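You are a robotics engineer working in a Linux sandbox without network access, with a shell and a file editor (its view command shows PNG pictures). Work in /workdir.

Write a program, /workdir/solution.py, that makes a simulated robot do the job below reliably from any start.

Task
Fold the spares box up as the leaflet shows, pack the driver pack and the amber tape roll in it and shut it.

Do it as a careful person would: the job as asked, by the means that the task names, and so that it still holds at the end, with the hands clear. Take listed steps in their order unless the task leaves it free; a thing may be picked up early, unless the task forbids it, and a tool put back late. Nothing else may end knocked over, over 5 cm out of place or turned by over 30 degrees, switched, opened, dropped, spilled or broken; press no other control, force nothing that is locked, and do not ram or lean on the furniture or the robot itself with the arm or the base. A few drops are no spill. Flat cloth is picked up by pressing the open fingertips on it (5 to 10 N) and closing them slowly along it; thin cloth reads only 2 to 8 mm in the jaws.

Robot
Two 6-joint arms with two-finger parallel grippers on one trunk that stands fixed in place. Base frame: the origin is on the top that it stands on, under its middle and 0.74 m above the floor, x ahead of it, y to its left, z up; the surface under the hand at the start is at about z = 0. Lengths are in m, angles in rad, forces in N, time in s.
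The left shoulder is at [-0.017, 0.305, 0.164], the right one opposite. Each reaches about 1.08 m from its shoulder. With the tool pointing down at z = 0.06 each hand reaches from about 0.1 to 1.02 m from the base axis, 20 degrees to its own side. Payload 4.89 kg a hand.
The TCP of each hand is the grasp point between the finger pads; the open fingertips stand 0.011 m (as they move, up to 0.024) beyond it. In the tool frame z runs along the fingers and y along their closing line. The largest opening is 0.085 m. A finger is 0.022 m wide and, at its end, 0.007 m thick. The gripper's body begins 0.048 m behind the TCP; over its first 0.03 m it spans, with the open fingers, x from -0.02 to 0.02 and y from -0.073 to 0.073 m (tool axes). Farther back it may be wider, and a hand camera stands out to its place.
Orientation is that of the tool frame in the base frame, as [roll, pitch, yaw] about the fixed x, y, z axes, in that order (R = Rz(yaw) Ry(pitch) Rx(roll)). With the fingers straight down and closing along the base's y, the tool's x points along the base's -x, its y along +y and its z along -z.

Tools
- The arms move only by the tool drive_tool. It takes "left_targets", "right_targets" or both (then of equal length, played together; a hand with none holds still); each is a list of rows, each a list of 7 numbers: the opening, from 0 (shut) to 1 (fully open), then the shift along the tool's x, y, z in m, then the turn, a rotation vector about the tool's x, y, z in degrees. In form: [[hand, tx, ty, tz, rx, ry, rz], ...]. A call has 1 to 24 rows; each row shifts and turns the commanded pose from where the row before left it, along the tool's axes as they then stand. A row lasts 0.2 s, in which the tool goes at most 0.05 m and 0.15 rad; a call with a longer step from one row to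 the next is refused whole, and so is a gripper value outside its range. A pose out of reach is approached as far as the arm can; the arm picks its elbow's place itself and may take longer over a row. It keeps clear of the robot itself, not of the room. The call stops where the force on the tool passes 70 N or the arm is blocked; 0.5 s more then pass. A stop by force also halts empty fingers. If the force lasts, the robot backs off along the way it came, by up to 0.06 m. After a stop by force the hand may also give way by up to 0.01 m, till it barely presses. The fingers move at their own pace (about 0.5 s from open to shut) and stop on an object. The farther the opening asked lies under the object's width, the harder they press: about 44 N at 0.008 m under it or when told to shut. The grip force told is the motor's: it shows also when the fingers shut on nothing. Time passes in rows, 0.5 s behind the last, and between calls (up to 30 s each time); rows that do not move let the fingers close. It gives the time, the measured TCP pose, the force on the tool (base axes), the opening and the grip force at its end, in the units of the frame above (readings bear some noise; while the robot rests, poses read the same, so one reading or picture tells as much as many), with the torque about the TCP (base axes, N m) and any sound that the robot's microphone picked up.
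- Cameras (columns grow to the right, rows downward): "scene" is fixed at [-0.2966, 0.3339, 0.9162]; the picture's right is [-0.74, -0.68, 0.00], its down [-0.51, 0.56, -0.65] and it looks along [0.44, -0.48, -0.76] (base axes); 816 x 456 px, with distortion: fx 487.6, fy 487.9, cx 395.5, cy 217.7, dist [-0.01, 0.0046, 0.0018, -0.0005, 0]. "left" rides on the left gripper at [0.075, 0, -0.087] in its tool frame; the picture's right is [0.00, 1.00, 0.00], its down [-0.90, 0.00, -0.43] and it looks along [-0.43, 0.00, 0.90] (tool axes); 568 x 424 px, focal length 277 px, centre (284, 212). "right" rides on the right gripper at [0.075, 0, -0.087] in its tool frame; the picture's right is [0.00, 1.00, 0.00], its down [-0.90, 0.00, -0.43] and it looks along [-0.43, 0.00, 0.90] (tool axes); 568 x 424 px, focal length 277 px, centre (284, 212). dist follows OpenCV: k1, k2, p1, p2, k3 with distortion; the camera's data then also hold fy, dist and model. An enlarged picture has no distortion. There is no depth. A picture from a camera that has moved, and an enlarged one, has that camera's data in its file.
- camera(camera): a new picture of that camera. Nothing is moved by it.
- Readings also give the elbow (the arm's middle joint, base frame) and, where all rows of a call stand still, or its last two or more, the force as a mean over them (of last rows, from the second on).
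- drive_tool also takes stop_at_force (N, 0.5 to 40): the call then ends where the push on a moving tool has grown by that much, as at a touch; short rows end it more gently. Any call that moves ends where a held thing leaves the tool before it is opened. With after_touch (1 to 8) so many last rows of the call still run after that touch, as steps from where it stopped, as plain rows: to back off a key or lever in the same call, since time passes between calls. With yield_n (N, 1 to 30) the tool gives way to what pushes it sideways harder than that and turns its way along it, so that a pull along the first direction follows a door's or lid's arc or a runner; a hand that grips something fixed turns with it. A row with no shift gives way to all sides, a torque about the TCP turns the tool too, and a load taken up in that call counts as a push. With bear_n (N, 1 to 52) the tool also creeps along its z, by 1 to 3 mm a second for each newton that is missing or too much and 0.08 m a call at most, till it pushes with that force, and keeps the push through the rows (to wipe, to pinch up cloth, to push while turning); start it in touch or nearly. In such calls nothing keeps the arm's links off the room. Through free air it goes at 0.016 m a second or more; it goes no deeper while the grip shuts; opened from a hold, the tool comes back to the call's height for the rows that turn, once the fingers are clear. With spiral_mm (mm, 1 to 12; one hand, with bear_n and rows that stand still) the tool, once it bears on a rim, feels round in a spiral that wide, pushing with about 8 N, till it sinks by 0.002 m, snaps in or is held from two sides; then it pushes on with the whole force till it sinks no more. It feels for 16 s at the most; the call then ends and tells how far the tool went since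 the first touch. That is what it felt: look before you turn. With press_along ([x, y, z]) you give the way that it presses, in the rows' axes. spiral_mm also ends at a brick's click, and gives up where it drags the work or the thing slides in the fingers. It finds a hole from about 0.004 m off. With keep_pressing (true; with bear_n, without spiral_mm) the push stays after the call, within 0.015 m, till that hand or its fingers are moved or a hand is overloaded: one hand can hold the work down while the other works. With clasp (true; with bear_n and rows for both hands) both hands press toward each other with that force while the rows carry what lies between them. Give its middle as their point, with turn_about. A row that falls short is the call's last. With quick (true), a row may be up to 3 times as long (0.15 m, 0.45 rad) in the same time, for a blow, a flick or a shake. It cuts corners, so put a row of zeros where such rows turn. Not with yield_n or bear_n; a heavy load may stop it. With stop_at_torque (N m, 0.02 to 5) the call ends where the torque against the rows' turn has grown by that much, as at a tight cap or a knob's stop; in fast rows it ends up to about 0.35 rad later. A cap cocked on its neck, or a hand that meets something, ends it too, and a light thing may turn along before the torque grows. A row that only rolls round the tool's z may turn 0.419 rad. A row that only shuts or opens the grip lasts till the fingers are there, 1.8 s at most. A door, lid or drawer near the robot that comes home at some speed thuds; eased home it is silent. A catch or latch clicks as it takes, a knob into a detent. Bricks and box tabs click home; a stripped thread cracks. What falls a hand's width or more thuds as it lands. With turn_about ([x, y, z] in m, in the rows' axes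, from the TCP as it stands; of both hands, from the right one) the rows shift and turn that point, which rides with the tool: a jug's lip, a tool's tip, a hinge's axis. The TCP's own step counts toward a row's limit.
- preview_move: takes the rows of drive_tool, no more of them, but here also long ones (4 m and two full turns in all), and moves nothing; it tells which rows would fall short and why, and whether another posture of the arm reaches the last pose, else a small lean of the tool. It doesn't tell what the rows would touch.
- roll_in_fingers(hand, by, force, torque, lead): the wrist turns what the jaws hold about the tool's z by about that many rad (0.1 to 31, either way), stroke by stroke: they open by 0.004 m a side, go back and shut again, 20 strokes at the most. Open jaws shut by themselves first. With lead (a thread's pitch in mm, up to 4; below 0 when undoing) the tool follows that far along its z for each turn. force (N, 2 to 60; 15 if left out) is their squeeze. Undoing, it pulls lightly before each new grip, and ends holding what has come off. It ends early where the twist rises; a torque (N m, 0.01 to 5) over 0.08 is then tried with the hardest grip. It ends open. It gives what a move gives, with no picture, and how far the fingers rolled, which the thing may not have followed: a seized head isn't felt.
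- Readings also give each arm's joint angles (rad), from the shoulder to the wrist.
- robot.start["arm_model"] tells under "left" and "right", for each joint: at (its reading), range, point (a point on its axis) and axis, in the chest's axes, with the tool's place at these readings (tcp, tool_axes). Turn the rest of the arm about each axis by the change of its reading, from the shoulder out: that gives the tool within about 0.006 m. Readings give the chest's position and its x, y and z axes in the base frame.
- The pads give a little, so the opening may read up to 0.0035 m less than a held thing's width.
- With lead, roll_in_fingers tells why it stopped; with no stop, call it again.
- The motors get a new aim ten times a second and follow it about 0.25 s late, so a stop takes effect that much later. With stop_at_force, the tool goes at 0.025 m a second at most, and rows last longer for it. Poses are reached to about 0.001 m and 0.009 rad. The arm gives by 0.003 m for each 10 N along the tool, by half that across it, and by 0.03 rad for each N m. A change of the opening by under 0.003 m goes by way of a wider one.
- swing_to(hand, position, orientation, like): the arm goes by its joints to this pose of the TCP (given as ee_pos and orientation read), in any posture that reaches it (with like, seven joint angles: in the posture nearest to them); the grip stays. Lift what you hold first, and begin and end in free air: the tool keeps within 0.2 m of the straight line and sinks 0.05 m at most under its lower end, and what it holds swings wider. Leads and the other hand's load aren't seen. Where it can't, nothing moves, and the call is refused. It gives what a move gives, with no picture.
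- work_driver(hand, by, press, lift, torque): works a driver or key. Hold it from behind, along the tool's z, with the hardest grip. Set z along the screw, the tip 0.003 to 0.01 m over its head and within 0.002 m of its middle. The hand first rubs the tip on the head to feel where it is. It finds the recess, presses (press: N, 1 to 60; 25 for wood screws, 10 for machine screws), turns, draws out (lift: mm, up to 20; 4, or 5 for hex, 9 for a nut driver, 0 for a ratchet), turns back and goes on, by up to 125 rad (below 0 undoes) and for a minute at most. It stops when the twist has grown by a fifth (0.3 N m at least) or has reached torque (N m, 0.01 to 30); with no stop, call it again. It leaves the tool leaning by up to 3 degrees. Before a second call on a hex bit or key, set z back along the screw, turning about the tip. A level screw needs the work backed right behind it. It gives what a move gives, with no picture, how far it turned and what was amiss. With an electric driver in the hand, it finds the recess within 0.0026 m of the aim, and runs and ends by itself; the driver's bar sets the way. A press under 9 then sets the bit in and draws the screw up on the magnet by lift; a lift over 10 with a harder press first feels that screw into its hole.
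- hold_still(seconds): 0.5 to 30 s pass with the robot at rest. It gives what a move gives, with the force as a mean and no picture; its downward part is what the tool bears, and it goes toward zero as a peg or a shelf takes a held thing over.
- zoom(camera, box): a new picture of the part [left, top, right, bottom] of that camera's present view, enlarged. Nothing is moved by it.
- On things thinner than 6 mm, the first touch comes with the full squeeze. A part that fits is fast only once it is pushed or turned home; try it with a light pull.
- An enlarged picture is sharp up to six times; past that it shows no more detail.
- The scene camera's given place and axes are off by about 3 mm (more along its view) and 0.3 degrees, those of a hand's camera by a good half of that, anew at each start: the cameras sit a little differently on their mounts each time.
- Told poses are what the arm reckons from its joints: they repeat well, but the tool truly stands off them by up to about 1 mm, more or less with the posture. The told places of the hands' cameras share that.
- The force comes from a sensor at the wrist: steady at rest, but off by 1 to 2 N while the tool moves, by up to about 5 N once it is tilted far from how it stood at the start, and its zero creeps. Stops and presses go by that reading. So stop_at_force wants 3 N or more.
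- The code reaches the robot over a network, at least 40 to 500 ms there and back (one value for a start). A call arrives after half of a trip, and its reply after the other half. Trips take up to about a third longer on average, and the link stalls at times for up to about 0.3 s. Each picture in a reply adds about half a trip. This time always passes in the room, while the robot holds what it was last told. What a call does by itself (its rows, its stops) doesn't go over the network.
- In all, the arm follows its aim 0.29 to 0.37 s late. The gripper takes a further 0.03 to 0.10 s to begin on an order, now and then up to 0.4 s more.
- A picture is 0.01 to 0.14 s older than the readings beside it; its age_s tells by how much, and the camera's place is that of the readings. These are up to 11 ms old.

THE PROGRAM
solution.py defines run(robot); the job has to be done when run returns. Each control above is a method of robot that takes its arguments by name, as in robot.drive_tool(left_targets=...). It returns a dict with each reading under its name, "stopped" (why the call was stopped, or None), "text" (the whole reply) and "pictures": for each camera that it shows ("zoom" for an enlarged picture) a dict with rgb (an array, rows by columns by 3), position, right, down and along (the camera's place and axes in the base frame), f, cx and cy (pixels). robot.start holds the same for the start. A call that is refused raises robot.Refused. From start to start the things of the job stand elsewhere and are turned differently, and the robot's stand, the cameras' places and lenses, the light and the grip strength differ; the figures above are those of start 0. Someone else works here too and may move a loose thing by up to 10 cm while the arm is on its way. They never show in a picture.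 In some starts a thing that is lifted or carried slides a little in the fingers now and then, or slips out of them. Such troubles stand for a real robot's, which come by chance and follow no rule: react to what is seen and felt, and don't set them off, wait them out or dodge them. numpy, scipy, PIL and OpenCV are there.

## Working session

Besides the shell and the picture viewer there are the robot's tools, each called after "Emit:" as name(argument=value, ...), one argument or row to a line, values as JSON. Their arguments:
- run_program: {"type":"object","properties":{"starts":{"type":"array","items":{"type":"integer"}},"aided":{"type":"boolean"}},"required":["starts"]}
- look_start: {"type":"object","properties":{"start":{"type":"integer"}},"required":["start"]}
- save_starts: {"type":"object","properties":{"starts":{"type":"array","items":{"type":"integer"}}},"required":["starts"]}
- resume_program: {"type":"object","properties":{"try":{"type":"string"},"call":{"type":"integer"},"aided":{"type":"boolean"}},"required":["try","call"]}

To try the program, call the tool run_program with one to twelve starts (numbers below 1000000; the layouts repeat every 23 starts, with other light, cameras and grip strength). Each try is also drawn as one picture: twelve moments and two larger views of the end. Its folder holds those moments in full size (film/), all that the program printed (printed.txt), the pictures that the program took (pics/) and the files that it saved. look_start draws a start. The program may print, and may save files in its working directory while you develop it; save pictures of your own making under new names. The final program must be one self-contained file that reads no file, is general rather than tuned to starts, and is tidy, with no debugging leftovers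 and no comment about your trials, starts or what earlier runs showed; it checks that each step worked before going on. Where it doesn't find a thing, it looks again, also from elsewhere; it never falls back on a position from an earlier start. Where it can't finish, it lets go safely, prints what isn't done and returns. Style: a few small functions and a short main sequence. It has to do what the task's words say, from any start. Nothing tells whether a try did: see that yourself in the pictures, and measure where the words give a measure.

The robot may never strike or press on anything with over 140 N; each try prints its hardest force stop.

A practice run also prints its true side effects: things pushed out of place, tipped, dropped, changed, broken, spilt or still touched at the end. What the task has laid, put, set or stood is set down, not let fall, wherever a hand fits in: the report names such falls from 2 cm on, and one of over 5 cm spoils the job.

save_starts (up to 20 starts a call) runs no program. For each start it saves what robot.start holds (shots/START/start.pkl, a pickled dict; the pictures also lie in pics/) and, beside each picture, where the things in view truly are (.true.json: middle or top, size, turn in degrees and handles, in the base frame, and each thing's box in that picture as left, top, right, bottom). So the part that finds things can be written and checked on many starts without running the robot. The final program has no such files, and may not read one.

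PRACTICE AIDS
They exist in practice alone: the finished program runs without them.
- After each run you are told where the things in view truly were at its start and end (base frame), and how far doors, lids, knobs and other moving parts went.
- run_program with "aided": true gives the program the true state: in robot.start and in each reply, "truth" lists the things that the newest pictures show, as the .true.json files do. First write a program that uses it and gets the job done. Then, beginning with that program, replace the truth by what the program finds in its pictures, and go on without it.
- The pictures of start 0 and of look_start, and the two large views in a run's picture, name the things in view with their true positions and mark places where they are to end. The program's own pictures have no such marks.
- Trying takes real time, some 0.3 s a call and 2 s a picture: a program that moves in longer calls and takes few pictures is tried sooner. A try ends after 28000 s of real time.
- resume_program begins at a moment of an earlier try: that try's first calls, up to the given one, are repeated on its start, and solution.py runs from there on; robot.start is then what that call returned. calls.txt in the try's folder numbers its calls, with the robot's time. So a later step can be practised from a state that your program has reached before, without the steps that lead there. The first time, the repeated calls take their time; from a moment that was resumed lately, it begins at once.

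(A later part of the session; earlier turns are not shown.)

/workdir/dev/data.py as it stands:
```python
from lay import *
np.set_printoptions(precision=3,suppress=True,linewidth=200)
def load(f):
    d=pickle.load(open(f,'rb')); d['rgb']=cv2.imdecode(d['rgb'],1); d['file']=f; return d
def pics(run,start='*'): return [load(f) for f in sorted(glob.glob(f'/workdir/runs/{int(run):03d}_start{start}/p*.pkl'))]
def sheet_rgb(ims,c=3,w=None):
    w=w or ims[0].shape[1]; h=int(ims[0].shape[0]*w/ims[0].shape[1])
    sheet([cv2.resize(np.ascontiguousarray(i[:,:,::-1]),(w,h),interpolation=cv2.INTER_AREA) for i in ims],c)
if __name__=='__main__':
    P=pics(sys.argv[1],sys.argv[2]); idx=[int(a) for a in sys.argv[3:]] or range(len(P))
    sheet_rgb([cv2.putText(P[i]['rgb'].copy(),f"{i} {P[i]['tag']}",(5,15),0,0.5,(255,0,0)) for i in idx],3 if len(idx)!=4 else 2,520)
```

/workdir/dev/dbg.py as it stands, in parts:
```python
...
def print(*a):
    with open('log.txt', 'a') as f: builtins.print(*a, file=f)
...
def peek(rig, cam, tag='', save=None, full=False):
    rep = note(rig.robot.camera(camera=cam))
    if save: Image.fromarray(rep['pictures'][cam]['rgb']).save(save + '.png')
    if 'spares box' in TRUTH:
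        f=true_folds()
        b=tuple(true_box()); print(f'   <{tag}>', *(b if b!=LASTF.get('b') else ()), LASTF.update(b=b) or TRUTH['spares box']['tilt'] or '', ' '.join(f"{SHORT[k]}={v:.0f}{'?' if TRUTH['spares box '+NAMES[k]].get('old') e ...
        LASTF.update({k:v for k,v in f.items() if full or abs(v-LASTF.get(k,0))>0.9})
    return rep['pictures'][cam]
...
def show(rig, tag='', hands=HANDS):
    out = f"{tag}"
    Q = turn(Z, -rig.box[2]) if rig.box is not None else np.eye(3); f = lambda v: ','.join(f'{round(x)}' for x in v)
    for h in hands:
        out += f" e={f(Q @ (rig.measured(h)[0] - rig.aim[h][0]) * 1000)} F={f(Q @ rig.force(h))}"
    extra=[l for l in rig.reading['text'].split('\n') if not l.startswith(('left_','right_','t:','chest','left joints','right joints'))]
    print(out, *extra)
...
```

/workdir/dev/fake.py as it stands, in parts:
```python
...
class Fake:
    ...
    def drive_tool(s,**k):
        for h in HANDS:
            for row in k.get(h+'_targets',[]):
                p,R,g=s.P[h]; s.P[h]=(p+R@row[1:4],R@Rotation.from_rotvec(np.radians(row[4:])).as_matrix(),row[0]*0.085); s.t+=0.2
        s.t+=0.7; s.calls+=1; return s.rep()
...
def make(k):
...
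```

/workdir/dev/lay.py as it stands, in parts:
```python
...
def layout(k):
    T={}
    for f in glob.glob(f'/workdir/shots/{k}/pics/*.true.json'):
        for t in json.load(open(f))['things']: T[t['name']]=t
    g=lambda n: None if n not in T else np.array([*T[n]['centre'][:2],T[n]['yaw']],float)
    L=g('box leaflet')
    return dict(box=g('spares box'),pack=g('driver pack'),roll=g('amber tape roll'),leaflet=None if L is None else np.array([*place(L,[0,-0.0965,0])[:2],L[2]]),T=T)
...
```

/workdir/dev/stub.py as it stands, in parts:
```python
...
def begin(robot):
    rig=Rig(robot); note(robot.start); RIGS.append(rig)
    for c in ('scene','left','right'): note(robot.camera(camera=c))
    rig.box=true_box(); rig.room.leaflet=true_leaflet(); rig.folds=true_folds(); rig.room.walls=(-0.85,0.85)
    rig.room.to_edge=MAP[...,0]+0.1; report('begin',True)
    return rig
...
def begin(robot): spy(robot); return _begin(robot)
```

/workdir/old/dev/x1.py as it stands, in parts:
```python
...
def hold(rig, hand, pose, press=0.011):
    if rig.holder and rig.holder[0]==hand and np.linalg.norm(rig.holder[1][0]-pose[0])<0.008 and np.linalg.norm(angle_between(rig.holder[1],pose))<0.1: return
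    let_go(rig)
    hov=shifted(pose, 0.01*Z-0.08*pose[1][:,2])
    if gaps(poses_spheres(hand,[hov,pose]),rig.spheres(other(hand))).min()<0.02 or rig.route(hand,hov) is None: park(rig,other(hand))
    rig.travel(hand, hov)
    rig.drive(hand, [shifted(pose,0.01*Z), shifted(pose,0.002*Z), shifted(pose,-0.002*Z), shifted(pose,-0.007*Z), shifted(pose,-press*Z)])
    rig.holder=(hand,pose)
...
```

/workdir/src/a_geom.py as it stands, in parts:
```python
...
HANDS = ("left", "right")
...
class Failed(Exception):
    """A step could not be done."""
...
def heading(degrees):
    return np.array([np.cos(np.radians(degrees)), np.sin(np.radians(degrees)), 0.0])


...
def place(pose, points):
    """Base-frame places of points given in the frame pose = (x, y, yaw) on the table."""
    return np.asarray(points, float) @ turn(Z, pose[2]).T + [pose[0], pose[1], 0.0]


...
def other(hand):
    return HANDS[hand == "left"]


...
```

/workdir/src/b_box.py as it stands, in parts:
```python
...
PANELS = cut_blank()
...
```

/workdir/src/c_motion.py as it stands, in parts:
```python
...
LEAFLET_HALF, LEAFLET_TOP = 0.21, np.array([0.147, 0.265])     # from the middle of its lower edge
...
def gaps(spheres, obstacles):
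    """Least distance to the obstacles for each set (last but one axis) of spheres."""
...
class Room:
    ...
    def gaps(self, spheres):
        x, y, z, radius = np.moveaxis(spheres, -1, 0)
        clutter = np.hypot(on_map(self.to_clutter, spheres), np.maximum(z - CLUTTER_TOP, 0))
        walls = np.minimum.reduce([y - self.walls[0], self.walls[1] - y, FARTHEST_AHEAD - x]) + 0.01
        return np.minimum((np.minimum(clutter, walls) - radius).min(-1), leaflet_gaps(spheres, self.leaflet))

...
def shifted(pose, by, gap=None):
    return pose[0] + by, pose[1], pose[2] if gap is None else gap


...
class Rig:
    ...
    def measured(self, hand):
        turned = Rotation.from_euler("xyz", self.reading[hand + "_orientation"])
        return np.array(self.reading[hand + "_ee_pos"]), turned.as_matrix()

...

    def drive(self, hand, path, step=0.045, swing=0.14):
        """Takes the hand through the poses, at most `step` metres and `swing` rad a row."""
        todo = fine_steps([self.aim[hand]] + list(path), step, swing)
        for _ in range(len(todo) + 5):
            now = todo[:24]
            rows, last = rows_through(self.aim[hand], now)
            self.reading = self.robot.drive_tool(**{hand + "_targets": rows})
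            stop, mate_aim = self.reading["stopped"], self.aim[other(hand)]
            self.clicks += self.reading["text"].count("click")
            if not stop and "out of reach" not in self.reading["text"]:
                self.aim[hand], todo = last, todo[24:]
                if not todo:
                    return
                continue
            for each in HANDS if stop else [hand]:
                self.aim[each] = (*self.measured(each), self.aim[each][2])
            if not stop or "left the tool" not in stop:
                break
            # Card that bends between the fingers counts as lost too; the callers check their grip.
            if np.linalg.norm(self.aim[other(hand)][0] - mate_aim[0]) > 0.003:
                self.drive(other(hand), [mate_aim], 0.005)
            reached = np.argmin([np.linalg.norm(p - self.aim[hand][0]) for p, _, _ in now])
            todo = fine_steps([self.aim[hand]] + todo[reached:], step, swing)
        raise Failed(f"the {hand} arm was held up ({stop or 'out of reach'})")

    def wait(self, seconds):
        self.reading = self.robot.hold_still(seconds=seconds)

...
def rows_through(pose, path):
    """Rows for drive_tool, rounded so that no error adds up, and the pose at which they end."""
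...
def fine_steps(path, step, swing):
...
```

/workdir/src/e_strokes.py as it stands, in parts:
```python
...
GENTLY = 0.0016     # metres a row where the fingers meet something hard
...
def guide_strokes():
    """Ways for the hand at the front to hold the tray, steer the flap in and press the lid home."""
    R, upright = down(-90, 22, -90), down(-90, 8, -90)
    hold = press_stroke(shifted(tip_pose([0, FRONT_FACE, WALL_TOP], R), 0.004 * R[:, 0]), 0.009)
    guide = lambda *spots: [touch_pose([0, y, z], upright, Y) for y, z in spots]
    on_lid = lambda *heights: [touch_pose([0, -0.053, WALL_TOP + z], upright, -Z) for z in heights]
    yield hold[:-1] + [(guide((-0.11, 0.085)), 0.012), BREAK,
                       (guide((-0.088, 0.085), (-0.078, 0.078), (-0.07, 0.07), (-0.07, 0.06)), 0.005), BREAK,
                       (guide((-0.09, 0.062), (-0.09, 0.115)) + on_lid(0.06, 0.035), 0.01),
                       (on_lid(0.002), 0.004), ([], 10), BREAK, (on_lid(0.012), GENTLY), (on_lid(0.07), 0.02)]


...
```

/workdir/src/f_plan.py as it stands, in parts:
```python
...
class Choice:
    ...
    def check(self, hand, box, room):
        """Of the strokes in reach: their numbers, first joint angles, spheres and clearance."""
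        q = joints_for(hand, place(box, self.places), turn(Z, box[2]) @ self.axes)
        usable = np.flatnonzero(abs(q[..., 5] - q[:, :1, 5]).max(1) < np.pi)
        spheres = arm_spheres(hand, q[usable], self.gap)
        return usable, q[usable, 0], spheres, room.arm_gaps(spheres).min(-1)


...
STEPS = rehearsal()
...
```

```bash
cd /workdir/dev && cat > q.py <<'E'
from fake import *
rig,l=make(4); rig.box=np.array([0.292,0.062,180.]); rig.room.walls=(-0.85,0.85)
np.set_printoptions(precision=3)
w,h,_=STEPS['shut']
a=w.check('right',rig.box,rig.room); b=h.check('left',rig.box,rig.room)
print(a[0],a[3],b[0],b[3])
for i in range(len(a[0])):
    G=np.array([gaps(b[2][0],p) for p in a[2][i]]); j,k=np.unravel_index(G.argmin(),G.shape); print(G.min(),w.places[a[0][i],j],h.places[0,k])
    D=cdist(a[2][i,j,:,:3],b[2][0,k,:,:3])-a[2][i,j,:,3,None]-b[2][0,k,:,3]; print(np.unravel_index(D.argmin(),D.shape))
E
python3 q.py
```

```text
[0 1] [0.037 0.065] [0] [0.05]
0.010812379423425052 [-0.     0.035  0.143] [-0.    -0.045  0.149]
(np.int64(40), np.int64(40))
0.010812379423425052 [-0.     0.035  0.143] [-0.    -0.045  0.149]
(np.int64(40), np.int64(40))
```

```bash
cd /workdir && sed -i 's/touch_pose(\[0, -0.053, WALL_TOP + z\], upright, -Z)/touch_pose([0, -0.053, WALL_TOP + z], R, -Z)/' src/e_strokes.py && dev/b stub t2 zz
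```

```text
(no output)
```

Emit:
resume_program(
  try="061_start4",
  call=322,
  aided=true,
)

```text
start 4: the program ran to its end; ended at 619 s after 20 calls; force stops 1, the hardest at 70 N; side effects: spares box roll is still touched; spares box lid is still touched; picture: runs/065_start4/film.png
truly, at the start (base frame, m): spares box middle [0.248, -0.04, 0.002], turned 160.0 degrees; spares box inside top [0.248, -0.042, 0.003], turned 160.0 degrees; amber tape roll middle [0.004, 0.179, 0.008], turned 50.0 degrees; box leaflet middle [0.564, -0.037, 0.133], turned -85.0 degrees; spares box left front ear middle [0.39, 0.022, 0.002], turned to -0.0 degrees (shut 90.0, open 0.0); spares box left side middle [0.354, -0.079, 0.002], turned to 0.0 degrees (shut 90.0, open 0.0); spares box left back ear middle [0.317, -0.179, 0.002], turned to 0.0 degrees (shut 90.0, open 0.0); spares box front wall middle [0.285, 0.06, 0.002], turned to -0.0 degrees (shut 90.0, open 0.0); spares box wall top middle [0.295, 0.087, 0.002], turned to -0.0 degrees (shut 90.0, open 0.0); spares box inner wall middle [0.305, 0.114, 0.002], turned to -0.0 degrees (shut 90.0, open 0.0); spares box left lid wing middle [0.271, -0.275, 0.002], turned to 0.0 degrees (shut 90.0, open 0.0); spares box back wall middle [0.211, -0.141, 0.002], turned to -0.0 degrees (shut 90.0, open 0.0)
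truly, at the end (base frame, m): spares box middle [0.293, 0.064, 0.002], turned 180.0 degrees; driver pack middle [0.224, 0.221, 0.009], turned 68.0 degrees; amber tape roll middle [0.004, 0.179, 0.008], turned 50.0 degrees; spares box wall top middle [0.294, 0.142, 0.052], turned to 92.4 degrees (shut 90.0, open 0.0); spares box lid middle [0.293, 0.045, 0.097], turned to 54.0 degrees (shut 90.0, open 0.0); spares box front wall middle [0.294, 0.145, 0.027], turned to 89.5 degrees (shut 90.0, open 0.0); spares box inner wall middle [0.294, 0.138, 0.027], turned to 86.8 degrees (shut 90.0, open 0.0); spares box lid flap middle [0.294, 0.124, 0.129], turned to 70.6 degrees (shut 90.0, open 0.0); spares box back wall middle [0.293, -0.018, 0.027], turned to 90.5 degrees (shut 90.0, open 0.0); spares box right lid wing middle [0.212, 0.059, 0.083], turned to 92.2 degrees (shut 90.0, open 0.0); spares box left lid wing middle [0.375, 0.059, 0.083], turned to 89.8 degrees (shut 90.0, open 0.0); spares box right back ear middle [0.235, -0.014, 0.027], turned to 90.1 degrees (shut 90.0, open 0.0); spares box left back ear middle [0.351, -0.015, 0.027], turned to 90.0 degrees (shut 90.0, open 0.0); spares box right side middle [0.207, 0.064, 0.027], turned to 89.6 degrees (shut 90.0, open 0.0); spares box left side middle [0.38, 0.063, 0.027], turned to 89.6 degrees (shut 90.0, open 0.0); box leaflet middle [0.564, -0.037, 0.133], turned -85.0 degrees
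truly, parts that move: spares box left front ear turns from 90 (shut) to 0 (open) degrees: -0 at the start, -0 to 89.6 on the way, 89.6 at the end; spares box left side turns from 90 (shut) to 0 (open) degrees: 0 at the start, 0 to 89.6 on the way, 89.6 at the end; spares box left back ear turns from 90 (shut) to 0 (open) degrees: 0 at the start, 0 to 90.1 on the way, 90 at the end; spares box front wall turns from 90 (shut) to 0 (open) degrees: -0 at the start, -0 to 90.5 on the way, 89.5 at the end; spares box wall top turns from 90 (shut) to 0 (open) degrees: -0 at the start, -0 to 92.7 on the way, 92.4 at the end; spares box inner wall turns from 90 (shut) to 0 (open) degrees: -0 at the start, -0 to 86.8 on the way, 86.8 at the end; spares box left lid wing turns from 90 (shut) to 0 (open) degrees: 0 at the start, 0 to 89.9 on the way, 89.8 at the end; spares box back wall turns from 90 (shut) to 0 (open) degrees: -0 at the start, -0 to 90.5 on the way, 90.5 at the end
```

```bash
cd /workdir && dev/l
```

```text
## /workdir/runs/065_start4
   <begin> 0.292 0.062 180.0  S-=90 S+=90 BE-=86 BE+=89 FR=90 RIM=93 IN=86 BK=9 LID=-3 W-=90 W+=92 FL=70
## shut
l1 e=0,0,0 F=-1,-1,-1 | 0.292 0.062 180.0  
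l2 e=-1,1,8 F=7,-2,27 |  
r3 e=1,0,0 F=0,0,-1 | 0.293 0.062 180.0  
r4 e=1,1,1 F=0,2,3 | 0.294 0.064 180.0  BE-=88 FR=90 BK=66 LID=37
r5 e=1,1,1 F=-1,3,4 |  BE-=90 BE+=90 BK=90 LID=54
    ! stopped in row 4 (left hand): the force on the tool passed its limit a
y", line 1070, in upto
    VERB[0]=int(step in verbose); fold(rig,step,0); VERB[0]=0; stages[0].remove(step); stages=[s for s in stages if s]
                                  ~~~~^^^^^^^^^^^^
  File "solution.py", line 984, in fold
    perform(rig, helper, rig.box, helping)
    ~~~~~~~^^^^^^^^^^^^^^^^^^^^^^^^^^^^^^^
  File "solution.py", line 1054, in perform
    _perform(rig,hand,frame,[leg])
    ~~~~~~~~^^^^^^^^^^^^^^^^^^^^^^
  File "solution.py", line 928, in perform
    rig.drive(hand, in_base(frame, poses), amount)
    ~~~~~~~~~^^^^^^^^^^^^^^^^^^^^^^^^^^^^^^^^^^^^^
  File "solution.py", line 332, in drive
    raise Failed(f"the {hand} arm was held up ({stop or 'out of reach'})")
<run_path>.Failed: the left arm was held up (stopped in row 4 (left hand): the force on the tool passed its limit at 70 N (the readings are from after the stop); the commanded pose is now the measured one)

t: 617.7
left joints allow a turn about the tool's z of: [1.571, -4.363]
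stops so far: 1, the hardest at 70 N
stopped in row 4 (left hand): the force on the tool passed its limit at 70 N (the readings are from after the stop); the commanded pose is now the measured one
left aim [0.294  0.1573 0.0741] [ 0.1459 -0.2787  2.6492  2.4314  1.1813 -1.4154]
right aim [0.2909 0.0167 0.1097] [ 0.6307  0.0453  2.3422  2.654   1.2228 -0.8949]
```

```bash
cd /workdir && tail -5 runs/065_start4/calls.txt && cat > dev/t3.py <<'E'
def run(robot):
    rig=begin(robot); h='left'
    rig.aim[h]=shifted(rig.aim[h],-0.008*Z); hold=rig.aim[h]
    for step in (0.004,0.004,0.004,0.004,0.0016,0.0016,0.0016,0.0016,0.01,0.01):
        for name,goal,st in (('up',shifted(hold,0.019*Z),step),('down',hold,GENTLY)):
            t=rig.reading['t']
            try: rig.drive(h,[goal],st); show(rig,f'{name} {st}',[h])
            except Failed as e: show(rig,f"FAIL {name} {st} {rig.reading['t']-t:.1f} {(rig.measured(h)[0]-hold[0])*1000}")
    peek(rig,'left')
E
dev/b stub t3 zz
```

```text
338 613.0 s camera
339 616.1 s drive_tool
340 616.3 s camera
341 617.7 s drive_tool
342 618.9 s hold_still
```

Emit:
resume_program(
  try="065_start4",
  call=340,
  aided=true,
)

```text
start 4: the program ran to its end; ended at 669 s after 24 calls; force stops 1, the hardest at 70 N; side effects: spares box front is still touched; spares box roll is still touched; spares box lid is still touched; picture: runs/066_start4/film.png
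truly, at the start (base frame, m): spares box middle [0.248, -0.04, 0.002], turned 160.0 degrees; spares box inside top [0.248, -0.042, 0.003], turned 160.0 degrees; amber tape roll middle [0.004, 0.179, 0.008], turned 50.0 degrees; box leaflet middle [0.564, -0.037, 0.133], turned -85.0 degrees; spares box left front ear middle [0.39, 0.022, 0.002], turned to -0.0 degrees (shut 90.0, open 0.0); spares box left side middle [0.354, -0.079, 0.002], turned to 0.0 degrees (shut 90.0, open 0.0); spares box left back ear middle [0.317, -0.179, 0.002], turned to 0.0 degrees (shut 90.0, open 0.0); spares box front wall middle [0.285, 0.06, 0.002], turned to -0.0 degrees (shut 90.0, open 0.0); spares box wall top middle [0.295, 0.087, 0.002], turned to -0.0 degrees (shut 90.0, open 0.0); spares box inner wall middle [0.305, 0.114, 0.002], turned to -0.0 degrees (shut 90.0, open 0.0); spares box left lid wing middle [0.271, -0.275, 0.002], turned to 0.0 degrees (shut 90.0, open 0.0); spares box back wall middle [0.211, -0.141, 0.002], turned to -0.0 degrees (shut 90.0, open 0.0)
truly, at the end (base frame, m): spares box middle [0.294, 0.064, 0.002], turned 180.0 degrees; driver pack middle [0.224, 0.221, 0.009], turned 68.0 degrees; amber tape roll middle [0.004, 0.179, 0.008], turned 50.0 degrees; spares box wall top middle [0.294, 0.142, 0.052], turned to 92.4 degrees (shut 90.0, open 0.0); spares box lid middle [0.294, 0.045, 0.097], turned to 53.7 degrees (shut 90.0, open 0.0); spares box front wall middle [0.294, 0.146, 0.027], turned to 89.8 degrees (shut 90.0, open 0.0); spares box lid flap middle [0.294, 0.124, 0.13], turned to 70.6 degrees (shut 90.0, open 0.0); spares box back wall middle [0.293, -0.017, 0.027], turned to 90.5 degrees (shut 90.0, open 0.0); spares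 box right lid wing middle [0.213, 0.06, 0.083], turned to 92.2 degrees (shut 90.0, open 0.0); spares box left lid wing middle [0.376, 0.059, 0.083], turned to 89.8 degrees (shut 90.0, open 0.0); spares box right back ear middle [0.235, -0.014, 0.027], turned to 90.0 degrees (shut 90.0, open 0.0); spares box left back ear middle [0.351, -0.014, 0.027], turned to 90.0 degrees (shut 90.0, open 0.0); spares box right side middle [0.207, 0.065, 0.027], turned to 89.5 degrees (shut 90.0, open 0.0); spares box left side middle [0.381, 0.063, 0.027], turned to 89.5 degrees (shut 90.0, open 0.0); box leaflet middle [0.564, -0.037, 0.133], turned -85.0 degrees
truly, parts that move: spares box left front ear turns from 90 (shut) to 0 (open) degrees: -0 at the start, -0 to 90 on the way, 90 at the end; spares box left side turns from 90 (shut) to 0 (open) degrees: 0 at the start, 0 to 89.6 on the way, 89.5 at the end; spares box left back ear turns from 90 (shut) to 0 (open) degrees: 0 at the start, 0 to 90.1 on the way, 90 at the end; spares box front wall turns from 90 (shut) to 0 (open) degrees: -0 at the start, -0 to 90.5 on the way, 89.8 at the end; spares box wall top turns from 90 (shut) to 0 (open) degrees: -0 at the start, -0 to 92.7 on the way, 92.4 at the end; spares box inner wall turns from 90 (shut) to 0 (open) degrees: -0 at the start, -0 to 86.5 on the way, 86.4 at the end; spares box left lid wing turns from 90 (shut) to 0 (open) degrees: 0 at the start, 0 to 89.9 on the way, 89.8 at the end; spares box back wall turns from 90 (shut) to 0 (open) degrees: -0 at the start, -0 to 90.5 on the way, 90.5 at the end
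```

```bash
cd /workdir && dev/l | cut -c1-150
```

```text
## /workdir/runs/066_start4
   <begin> 0.294 0.064 180.0  S-=90 S+=90 FE-=90 BE-=90 BE+=90 FR=90 RIM=93 IN=86 BK=90 LID=54 W-=90 W+=92 FL=71
    ! stopped in row 4 (left hand): the force on the tool passed its limit a
FAIL up 0.004 2.0 [ 0.  -0.5  9.4] e=0,0,0 F=-1,-2,0 e=0,0,0 F=0,1,4 stops so far: 1, the hardest at 70 N stopped in row 4 (left hand): the force on t
down 0.0016 e=0,1,9 F=4,-2,26 stops so far: 1, the hardest at 70 N
up 0.004 e=0,1,0 F=-1,-1,-2 stops so far: 1, the hardest at 70 N
down 0.0016 e=0,0,9 F=4,-2,26 stops so far: 1, the hardest at 70 N
up 0.004 e=0,0,0 F=-1,0,-1 stops so far: 1, the hardest at 70 N
down 0.0016 e=0,0,9 F=4,-1,26 stops so far: 1, the hardest at 70 N
up 0.004 e=0,0,0 F=-1,-1,-1 stops so far: 1, the hardest at 70 N
down 0.0016 e=0,1,9 F=5,-1,27 stops so far: 1, the hardest at 70 N
up 0.0016 e=0,0,-1 F=-1,-1,-2 stops so far: 1, the hardest at 70 N
down 0.0016 e=0,1,8 F=5,-1,26 stops so far: 1, the hardest at 70 N
up 0.0016 e=0,0,0 F=-1,0,-1 stops so far: 1, the hardest at 70 N
down 0.0016 e=0,0,9 F=5,-1,26 stops so far: 1, the hardest at 70 N
up 0.0016 e=0,0,-1 F=-1,0,-1 stops so far: 1, the hardest at 70 N
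down 0.0016 e=0,0,9 F=5,-2,26 stops so far: 1, the hardest at 70 N
up 0.0016 e=0,0,0 F=-1,0,-2 stops so far: 1, the hardest at 70 N
down 0.0016 e=0,1,9 F=4,-2,27 stops so far: 1, the hardest at 70 N
up 0.01 e=0,0,-1 F=-1,0,-1 stops so far: 1, the hardest at 70 N
down 0.0016 e=0,0,9 F=4,-1,26 stops so far: 1, the hardest at 70 N
up 0.01 e=0,0,-1 F=-1,0,-1 stops so far: 1, the hardest at 70 N
down 0.0016 e=0,0,9 F=5,-1,26 stops so far: 1, the hardest at 70 N | 0.294 0.064 180.0  
```

```bash
cd /workdir && cat runs/*/log.txt runs/*/printed.txt 2>/dev/null | grep -o "stopped in row.*" | sed 's/[0-9.]\+/#/g; s/left hand\|right hand/H/' | cut -c1-330 | sort | uniq -c | sort -rn | head -14
```

```text
     11 stopped in row # (H): the force on the tool passed its limit at # N (the readings are from after the stop); the commanded pose is now the measured one
      8 stopped in row # (H): the force on the tool changed by as much as was asked; the c
      5 stopped in row # (H): the force on the tool passed its limit at # N (the readings are from after the stop); the commanded pose is now the measured one)
      4 stopped in row # (H): the held thing left the tool; the commanded pose is now the measured one
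      4 stopped in row # (H): the force on the tool passed its limit 
      3 stopped in row # (H): the held thing left the tool; the comman
      3 stopped in row # (H): the force on the tool changed by as much as was asked; the commanded pose now lies on the row's line, as far along as the tool got
      2 stopped in row # (H): the force on the tool passed its limit a
      2 stopped in row # (H): the arm was blocked (forearm on something outside); the commanded pose is now the measured one)
      2 stopped in row # (H): the arm was blocked (forearm on something outside); the commanded pose is now the measured one
      1 stopped in row # (H): the held thing left the tool; the commanded pose is now the
```

```bash
cd /workdir && python3 - <<'E'
p='src/c_motion.py'; s=open(p).read()
old=s[s.index("    def drive(self"):s.index("    def wait(self")]
new='''    def drive(self, hand, path, step=0.045, swing=0.14):
        """Takes the hand through the poses, at most `step` metres and `swing` rad a row."""
        todo, jolts = fine_steps([self.aim[hand]] + list(path), step, swing), 0
        for _ in range(len(todo) + 5):
            rows, last = rows_through(self.aim[hand], todo[:24])
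            self.reading = self.robot.drive_tool(**{hand + "_targets": rows})
            stop, mate_aim = self.reading["stopped"] or "", self.aim[other(hand)]
            self.clicks += self.reading["text"].count("click")
            if not stop and "out of reach" not in self.reading["text"]:
                self.aim[hand], todo = last, todo[24:]
                if not todo:
                    return
                continue
            for each in HANDS if stop else [hand]:
                self.aim[each] = (*self.measured(each), self.aim[each][2])
            # Slow work on the card goes on after a jolt. Card that bends between the fingers is
            # reported as lost, so the callers check their grip themselves.
            jolts += "force" in stop
            if not ("left the tool" in stop or "force" in stop and step < 0.02 and jolts < 3):
                break
            if np.linalg.norm(self.aim[other(hand)][0] - mate_aim[0]) > 0.003:
                self.drive(other(hand), [mate_aim], 0.002)
            reached = np.argmin([np.linalg.norm(p - self.aim[hand][0]) for p, _, _ in todo[:24]])
            todo = fine_steps([self.aim[hand]] + todo[reached:], step / (1 + jolts), swing)
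        raise Failed(f"the {hand} arm was held up ({stop or 'out of reach'})")

'''
s=s.replace(old,new)
open(p,'w').write(s)
E
dev/b stub t2 zz
```

```text
(no output)
```

Emit:
resume_program(
  try="061_start4",
  call=322,
  aided=true,
)

```text
start 4: the program ran to its end; ended at 663 s after 45 calls; force stops 1, the hardest at 70 N; side effects: none; picture: runs/067_start4/film.png
truly, at the start (base frame, m): spares box middle [0.248, -0.04, 0.002], turned 160.0 degrees; spares box inside top [0.248, -0.042, 0.003], turned 160.0 degrees; amber tape roll middle [0.004, 0.179, 0.008], turned 50.0 degrees; box leaflet middle [0.564, -0.037, 0.133], turned -85.0 degrees; spares box left front ear middle [0.39, 0.022, 0.002], turned to -0.0 degrees (shut 90.0, open 0.0); spares box left side middle [0.354, -0.079, 0.002], turned to 0.0 degrees (shut 90.0, open 0.0); spares box left back ear middle [0.317, -0.179, 0.002], turned to 0.0 degrees (shut 90.0, open 0.0); spares box front wall middle [0.285, 0.06, 0.002], turned to -0.0 degrees (shut 90.0, open 0.0); spares box wall top middle [0.295, 0.087, 0.002], turned to -0.0 degrees (shut 90.0, open 0.0); spares box inner wall middle [0.305, 0.114, 0.002], turned to -0.0 degrees (shut 90.0, open 0.0); spares box left lid wing middle [0.271, -0.275, 0.002], turned to 0.0 degrees (shut 90.0, open 0.0); spares box back wall middle [0.211, -0.141, 0.002], turned to -0.0 degrees (shut 90.0, open 0.0)
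truly, at the end (base frame, m): spares box middle [0.294, 0.068, 0.002], turned 180.0 degrees; driver pack middle [0.224, 0.221, 0.009], turned 68.0 degrees; spares box inside top [0.294, 0.066, 0.003], turned 180.0 degrees; amber tape roll middle [0.004, 0.179, 0.008], turned 50.0 degrees; spares box wall top middle [0.294, 0.146, 0.052], turned to 92.4 degrees (shut 90.0, open 0.0); spares box lid middle [0.294, 0.06, 0.053], turned to 91.9 degrees (shut 90.0, open 0.0); spares box lid flap middle [0.294, 0.138, 0.033], turned to 87.6 degrees (shut 90.0, open 0.0); spares box front wall middle [0.295, 0.149, 0.027], turned to 89.4 degrees (shut 90.0, open 0.0); spares box inner wall middle [0.294, 0.142, 0.027], turned to 86.8 degrees (shut 90.0, open 0.0); spares box back wall middle [0.294, -0.015, 0.027], turned to 87.5 degrees (shut 90.0, open 0.0); spares box left lid wing middle [0.376, 0.063, 0.034], turned to 89.8 degrees (shut 90.0, open 0.0); spares box left side middle [0.381, 0.067, 0.027], turned to 89.6 degrees (shut 90.0, open 0.0); spares box right lid wing middle [0.213, 0.064, 0.034], turned to 92.2 degrees (shut 90.0, open 0.0); spares box right side middle [0.207, 0.068, 0.027], turned to 89.5 degrees (shut 90.0, open 0.0); box leaflet middle [0.564, -0.037, 0.133], turned -85.0 degrees
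truly, parts that move: spares box left front ear turns from 90 (shut) to 0 (open) degrees: -0 at the start, -0 to 89.6 on the way, 89.6 at the end; spares box left side turns from 90 (shut) to 0 (open) degrees: 0 at the start, 0 to 89.6 on the way, 89.6 at the end; spares box left back ear turns from 90 (shut) to 0 (open) degrees: 0 at the start, 0 to 90 on the way, 89.4 at the end; spares box front wall turns from 90 (shut) to 0 (open) degrees: -0 at the start, -0 to 90.5 on the way, 89.4 at the end; spares box wall top turns from 90 (shut) to 0 (open) degrees: -0 at the start, -0 to 92.7 on the way, 92.4 at the end; spares box inner wall turns from 90 (shut) to 0 (open) degrees: -0 at the start, -0 to 86.8 on the way, 86.8 at the end; spares box left lid wing turns from 90 (shut) to 0 (open) degrees: 0 at the start, 0 to 89.9 on the way, 89.8 at the end; spares box back wall turns from 90 (shut) to 0 (open) degrees: -0 at the start, -0 to 90.5 on the way, 87.5 at the end
```

```bash
cd /workdir && dev/l | cut -c1-150
```

```text
## /workdir/runs/067_start4
   <begin> 0.292 0.062 180.0  S-=90 S+=90 BE-=86 BE+=89 FR=90 RIM=93 IN=86 BK=9 LID=-3 W-=90 W+=92 FL=70
## shut
l1 e=0,1,0 F=-1,-1,-1 | 0.292 0.062 180.0  
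l2 e=0,1,8 F=5,-1,27 | 0.293 0.062 180.0  
r3 e=0,0,0 F=0,0,-1 |  
r4 e=1,0,0 F=-1,3,4 | 0.294 0.064 180.0  BE-=88 FR=90 BK=68 LID=35
r5 e=1,1,1 F=-1,2,4 |  BE-=90 BE+=90 BK=90 LID=54
    ! stopped in row 4 (left hand): the force on the tool passed its limit a
l6 e=0,0,0 F=-1,0,-1 stops so far: 1, the hardest at 70 N | 0.293 0.064 180.0  FR=90
l7 e=-1,1,-1 F=-1,0,-1 stops so far: 1, the hardest at 70 N |  
r8 e=0,0,0 F=0,2,4 stops so far: 1, the hardest at 70 N | 0.294 0.067 180.0  LID=62
l9 e=-1,0,0 F=-1,-1,0 stops so far: 1, the hardest at 70 N |  FL=100
r10 e=-1,1,3 F=0,3,10 stops so far: 1, the hardest at 70 N |  LID=76 FL=111
l11 e=-1,0,-1 F=-1,-1,-1 stops so far: 1, the hardest at 70 N |  LID=78 FL=97
l12 e=-1,0,0 F=-1,0,0 stops so far: 1, the hardest at 70 N | 0.294 0.068 180.0  BK=88 LID=91 FL=88
l13 e=-1,0,0 F=-1,0,0 stops so far: 1, the hardest at 70 N |  
r14 e=0,0,0 F=0,1,2 stops so far: 1, the hardest at 70 N |  
l15 e=-1,0,-1 F=-1,0,-2 stops so far: 1, the hardest at 70 N |  
l16 e=-1,0,0 F=0,-1,-2 stops so far: 1, the hardest at 70 N |  
   <look t=663> 0.294 0.068 180.0  
```

```bash
cd /workdir/dev && python3 - <<'E'
from data import *
P=pics(44,0)+pics(44,6)
P=[p for p in P if p['cam']!='scene']
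sheet_rgb([p['rgb'] for p in P],4,460)
print(P[0].keys(), {k:v for k,v in P[0].items() if k not in ('rgb','reading','truth')})
E
```

```text
dict_keys(['position', 'right', 'down', 'along', 'f', 'cx', 'cy', 'age_s', 'rgb', 'cam', 'tag', 'reading', 'truth', 'folds', 'box', 'file']) {'position': array([0.126, 0.15 , 0.537]), 'right': array([-0.,  1.,  0.]), 'down': array([ 0.904, -0.   ,  0.428]), 'along': array([ 0.428,  0.   , -0.904]), 'f': 277.1, 'cx': 284.0, 'cy': 212.0, 'age_s': 0.047, 'cam': 'left', 'tag': 'survey', 'folds': {}, 'box': None, 'file': '/workdir/runs/044_start0/p000.pkl'}
```

View /workdir/tmp/a.png

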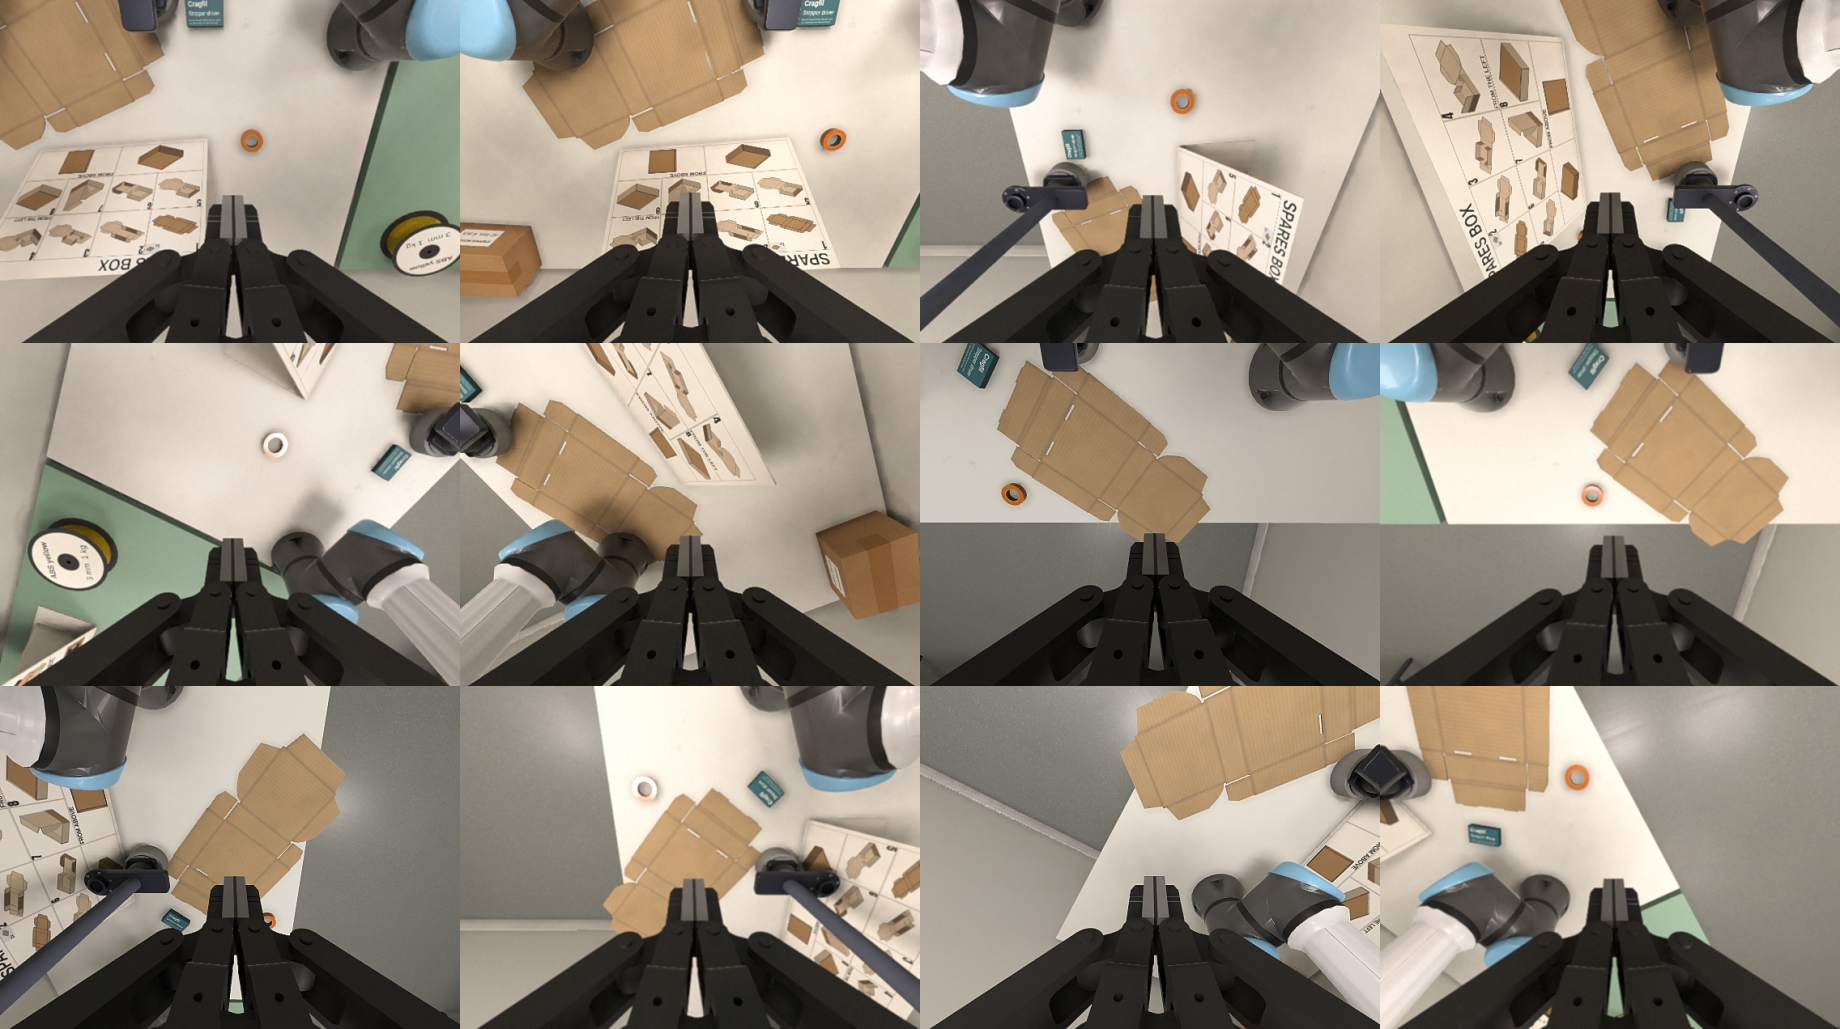

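```bash
cd /workdir/dev && python3 - <<'E'
from data import *
for r in (45,47,49,50,51,55,61,62,67):
    print(r,[(i,p['tag']) for i,p in enumerate(pics(r,4)) if i%2==0])
A=pics(49,4); B=pics(51,4); C=pics(61,4); D=pics(67,4)
sheet_rgb([p['rgb'] for p in (A[-2],A[-1],B[-6] if len(B)>5 else B[0],B[-5] if len(B)>5 else B[1],C[6],D[-1])],3)
E
```

```text
45 [(0, ''), (2, 'hover side-'), (4, 'side-'), (6, 'hover side+'), (8, 'side+'), (10, 'hover front ear-'), (12, 'front ear-'), (14, 'hover front ear+'), (16, 'front ear+'), (18, 'hover back ear-'), (20, 'back ear-'), (22, 'hover back ear+'), (24, 'back ear+'), (26, 'hover hook'), (28, 'hook')]
47 [(0, ''), (2, 'hover side-'), (4, 'side-'), (6, 'hover side+'), (8, 'side+'), (10, 'hover front ear-'), (12, 'front ear-'), (14, 'hover front ear+'), (16, 'front ear+'), (18, 'hover back ear-'), (20, 'back ear-'), (22, 'hover back ear+'), (24, 'back ear+'), (26, 'hover hook'), (28, 'hook')]
49 [(0, 'hover front ear-'), (2, 'front ear-'), (4, 'hover front ear+'), (6, 'front ear+'), (8, 'hover back ear-'), (10, 'back ear-'), (12, 'hover back ear+'), (14, 'back ear+'), (16, 'hover hook'), (18, 'hook'), (20, 'hover tuck'), (22, 'tuck')]
50 [(0, 'hover hook'), (2, 'hook'), (4, 'hover tuck'), (6, 'tuck')]
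51 [(0, 'hover hook'), (2, 'hook'), (4, 'hover tuck'), (6, 'tuck')]
55 [(0, 'slide'), (2, 'hover wing-'), (4, 'wing-'), (6, 'hover wing+'), (8, 'wing+'), (10, 'hover flap')]
61 [(0, 'hover flap'), (2, 'flap'), (4, 'hover loosen'), (6, 'loosen'), (8, 'hover shut'), (10, 'shut'), (12, 'home')]
62 [(0, 'hover shut'), (2, 'shut'), (4, 'home')]
67 [(0, 'hover shut'), (2, 'shut')]
```

View /workdir/tmp/a.png

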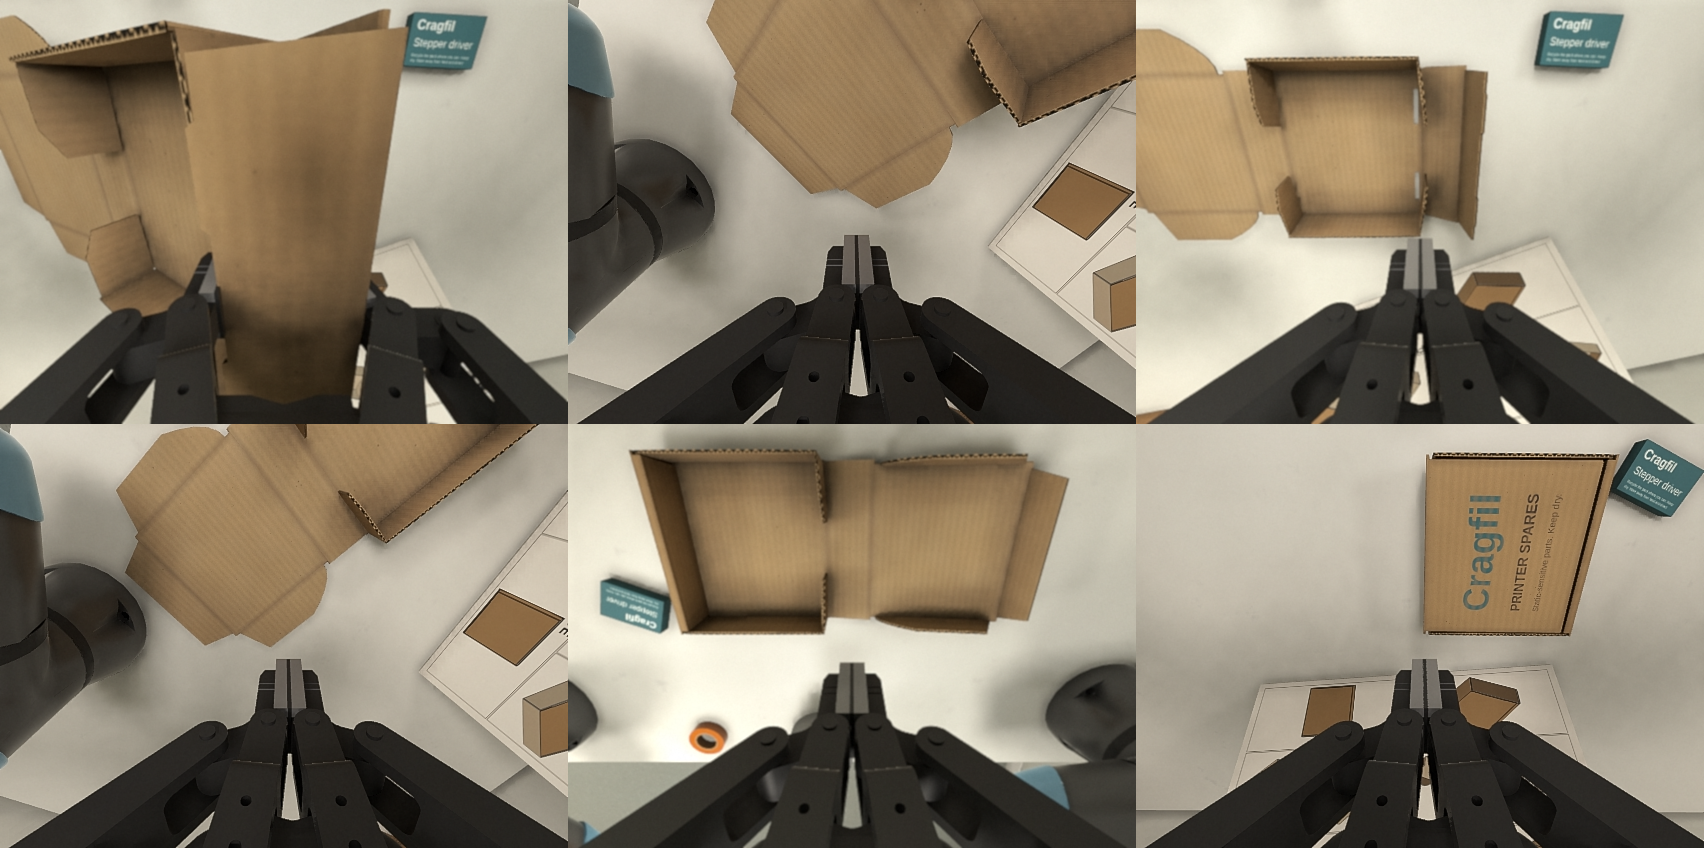

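```bash
cd /workdir/dev && cat > q.py <<'E'
from data import *
import collections
def proj(p,P):
    d=(P-np.array(p['position']))@np.array([p['right'],p['down'],p['along']]).T
    return np.c_[p['cx']+p['f']*d[:,0]/d[:,2],p['cy']+p['f']*d[:,1]/d[:,2]]
sizes=collections.Counter(); rows=collections.defaultdict(list)
for k in sorted(int(d.split('/')[-1]) for d in glob.glob('/workdir/shots/*')):
    l=layout(k); d=pickle.load(open(f'/workdir/shots/{k}/start.pkl','rb'))
    for n in ('spares box','driver pack','amber tape roll','box leaflet','spares box lid'):
        if n in l['T']: sizes[n,str(l['T'][n].get('size'))]+=1
    for h in HANDS:
        p=d['pictures'][h]; L=np.log(cv2.GaussianBlur(p['rgb'].astype(np.float32),(0,0),0.8)+4)
        a,b,v=L[...,0]-L[...,1],L[...,1]-L[...,2],L[...,1]
        g=(abs(a)<0.12)&(abs(b-0.05)<0.15)&(v>np.log(90))&(p['rgb'].max(2)<250)
        wa,wb=np.median(a[g]),np.median(b[g]); rows['wb'].append([wa,wb,g.mean(),np.exp(np.median(v[g])),(p['rgb'].max(2)>=250).mean()])
        a=a-wa;b=b-wb
        rows['grey'].append(np.r_[np.percentile(a[g],[2,98]),np.percentile(b[g],[2,98])])
        for n,pose,P in (('card',l['box'],np.r_[PANELS['floor'][3]]),('card',l['box'],PANELS['lid'][3]),('pack',l['pack'],np.array([[-.033,-.02,.018],[.033,-.02,.018],[.033,.02,.018],[-.033,.02,.018]])),('roll',l['roll'],np.array([heading(t)*0.025+0.016*Z for t in range(0,360,30)]))):
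            if pose is None: continue
            m=np.zeros(a.shape,np.uint8); cv2.fillPoly(m,[proj(p,place(pose,P)).round().astype(np.int32)],1); m[225:]=0; m=m>0
            if m.sum()>400: rows[n].append(np.r_[np.percentile(a[m],[25,50,75]),np.percentile(b[m],[25,50,75]),np.exp(np.median(v[m]))])
print(sizes)
np.set_printoptions(precision=2)
for n,r in rows.items(): print(n,len(r)); print(np.percentile(r,[0,10,50,90,100],axis=0))
E
python3 q.py
```

```text
Counter({('spares box', '[0.173, 0.163, 0.003]'): 31, ('amber tape roll', '[0.054, 0.054, 0.016]'): 30, ('driver pack', '[0.072, 0.046, 0.018]'): 27, ('box leaflet', '[0.42, 0.193, 0.265]'): 25, ('spares box lid', 'None'): 13})
wb 62
[[ -0.04   0.02   0.07  91.93   0.  ]
 [  0.     0.06   0.37 133.78   0.  ]
 [  0.04   0.1    0.71 171.06   0.  ]
 [  0.08   0.13   0.78 200.33   0.07]
 [  0.11   0.15   0.82 222.49   0.19]]
grey 62
[[-0.17  0.01 -0.04  0.02]
 [-0.15  0.02 -0.03  0.02]
 [-0.02  0.02 -0.02  0.05]
 [-0.01  0.04 -0.01  0.07]
 [-0.01  0.09 -0.01  0.11]]
roll 8
[[  0.04   0.29   0.41  -0.     0.22   0.39  93.52]
 [  0.04   0.31   0.45   0.02   0.3    0.5   95.77]
 [  0.1    0.34   0.55   0.04   0.36   0.89 109.01]
 [  0.24   0.39   0.57   0.26   0.53   1.09 139.29]
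 [  0.25   0.4    0.58   0.29   0.57   1.11 144.92]]
card 5
[[  0.17   0.17   0.18   0.23   0.24   0.24  58.16]
 [  0.17   0.17   0.18   0.23   0.24   0.24  58.41]
 [  0.19   0.19   0.2    0.24   0.25   0.25 114.77]
 [  0.2    0.2    0.21   0.27   0.28   0.29 118.22]
 [  0.2    0.2    0.21   0.28   0.29   0.3  119.92]]
pack 6
[[ -0.53  -0.42  -0.34  -0.09  -0.08  -0.06  37.64]
 [ -0.52  -0.41  -0.31  -0.09  -0.08  -0.06  48.37]
 [ -0.47  -0.36  -0.26  -0.08  -0.07  -0.06  98.29]
 [ -0.41  -0.33  -0.2   -0.07  -0.06  -0.04 105.89]
 [ -0.39  -0.32  -0.2   -0.07  -0.06  -0.04 105.96]]
```

```bash
cd /workdir/dev && cat > q.py <<'E'
from data import *
def proj(p,P):
    d=(P-np.array(p['position']))@np.array([p['right'],p['down'],p['along']]).T
    return np.stack([p['cx']+p['f']*d[...,0]/d[...,2],p['cy']+p['f']*d[...,1]/d[...,2]],-1)
ims=[]
for k in (0,4,14,21):
    P=pics(44,k); t=P[-1]['truth']['box leaflet']; L=np.array([*place((*t['centre'][:2],t['yaw']),[0,-0.0965,0])[:2],t['yaw']])
    u,v=np.meshgrid(np.arange(-0.23,0.23,0.001),np.arange(1.05,-0.05,-1/300))
    G=place(L,np.stack([u,v*LEAFLET_TOP[0],v*LEAFLET_TOP[1]],-1))
    c=[cv2.remap(p['rgb'],proj(p,G).astype(np.float32),None,1) for p in P]
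    im=max(c,key=lambda i:(i.mean(2)>110).mean()).copy()
    for x in range(-200,201,50): cv2.line(im,(x+230,322),(x+230,330),(255,0,0))
    for y in range(11): cv2.line(im,(0,315-30*y),(8,315-30*y),(255,0,0))
    ims.append(im)
sheet_rgb(ims,2)
E
python3 q.py
```

```text
(no output)
```

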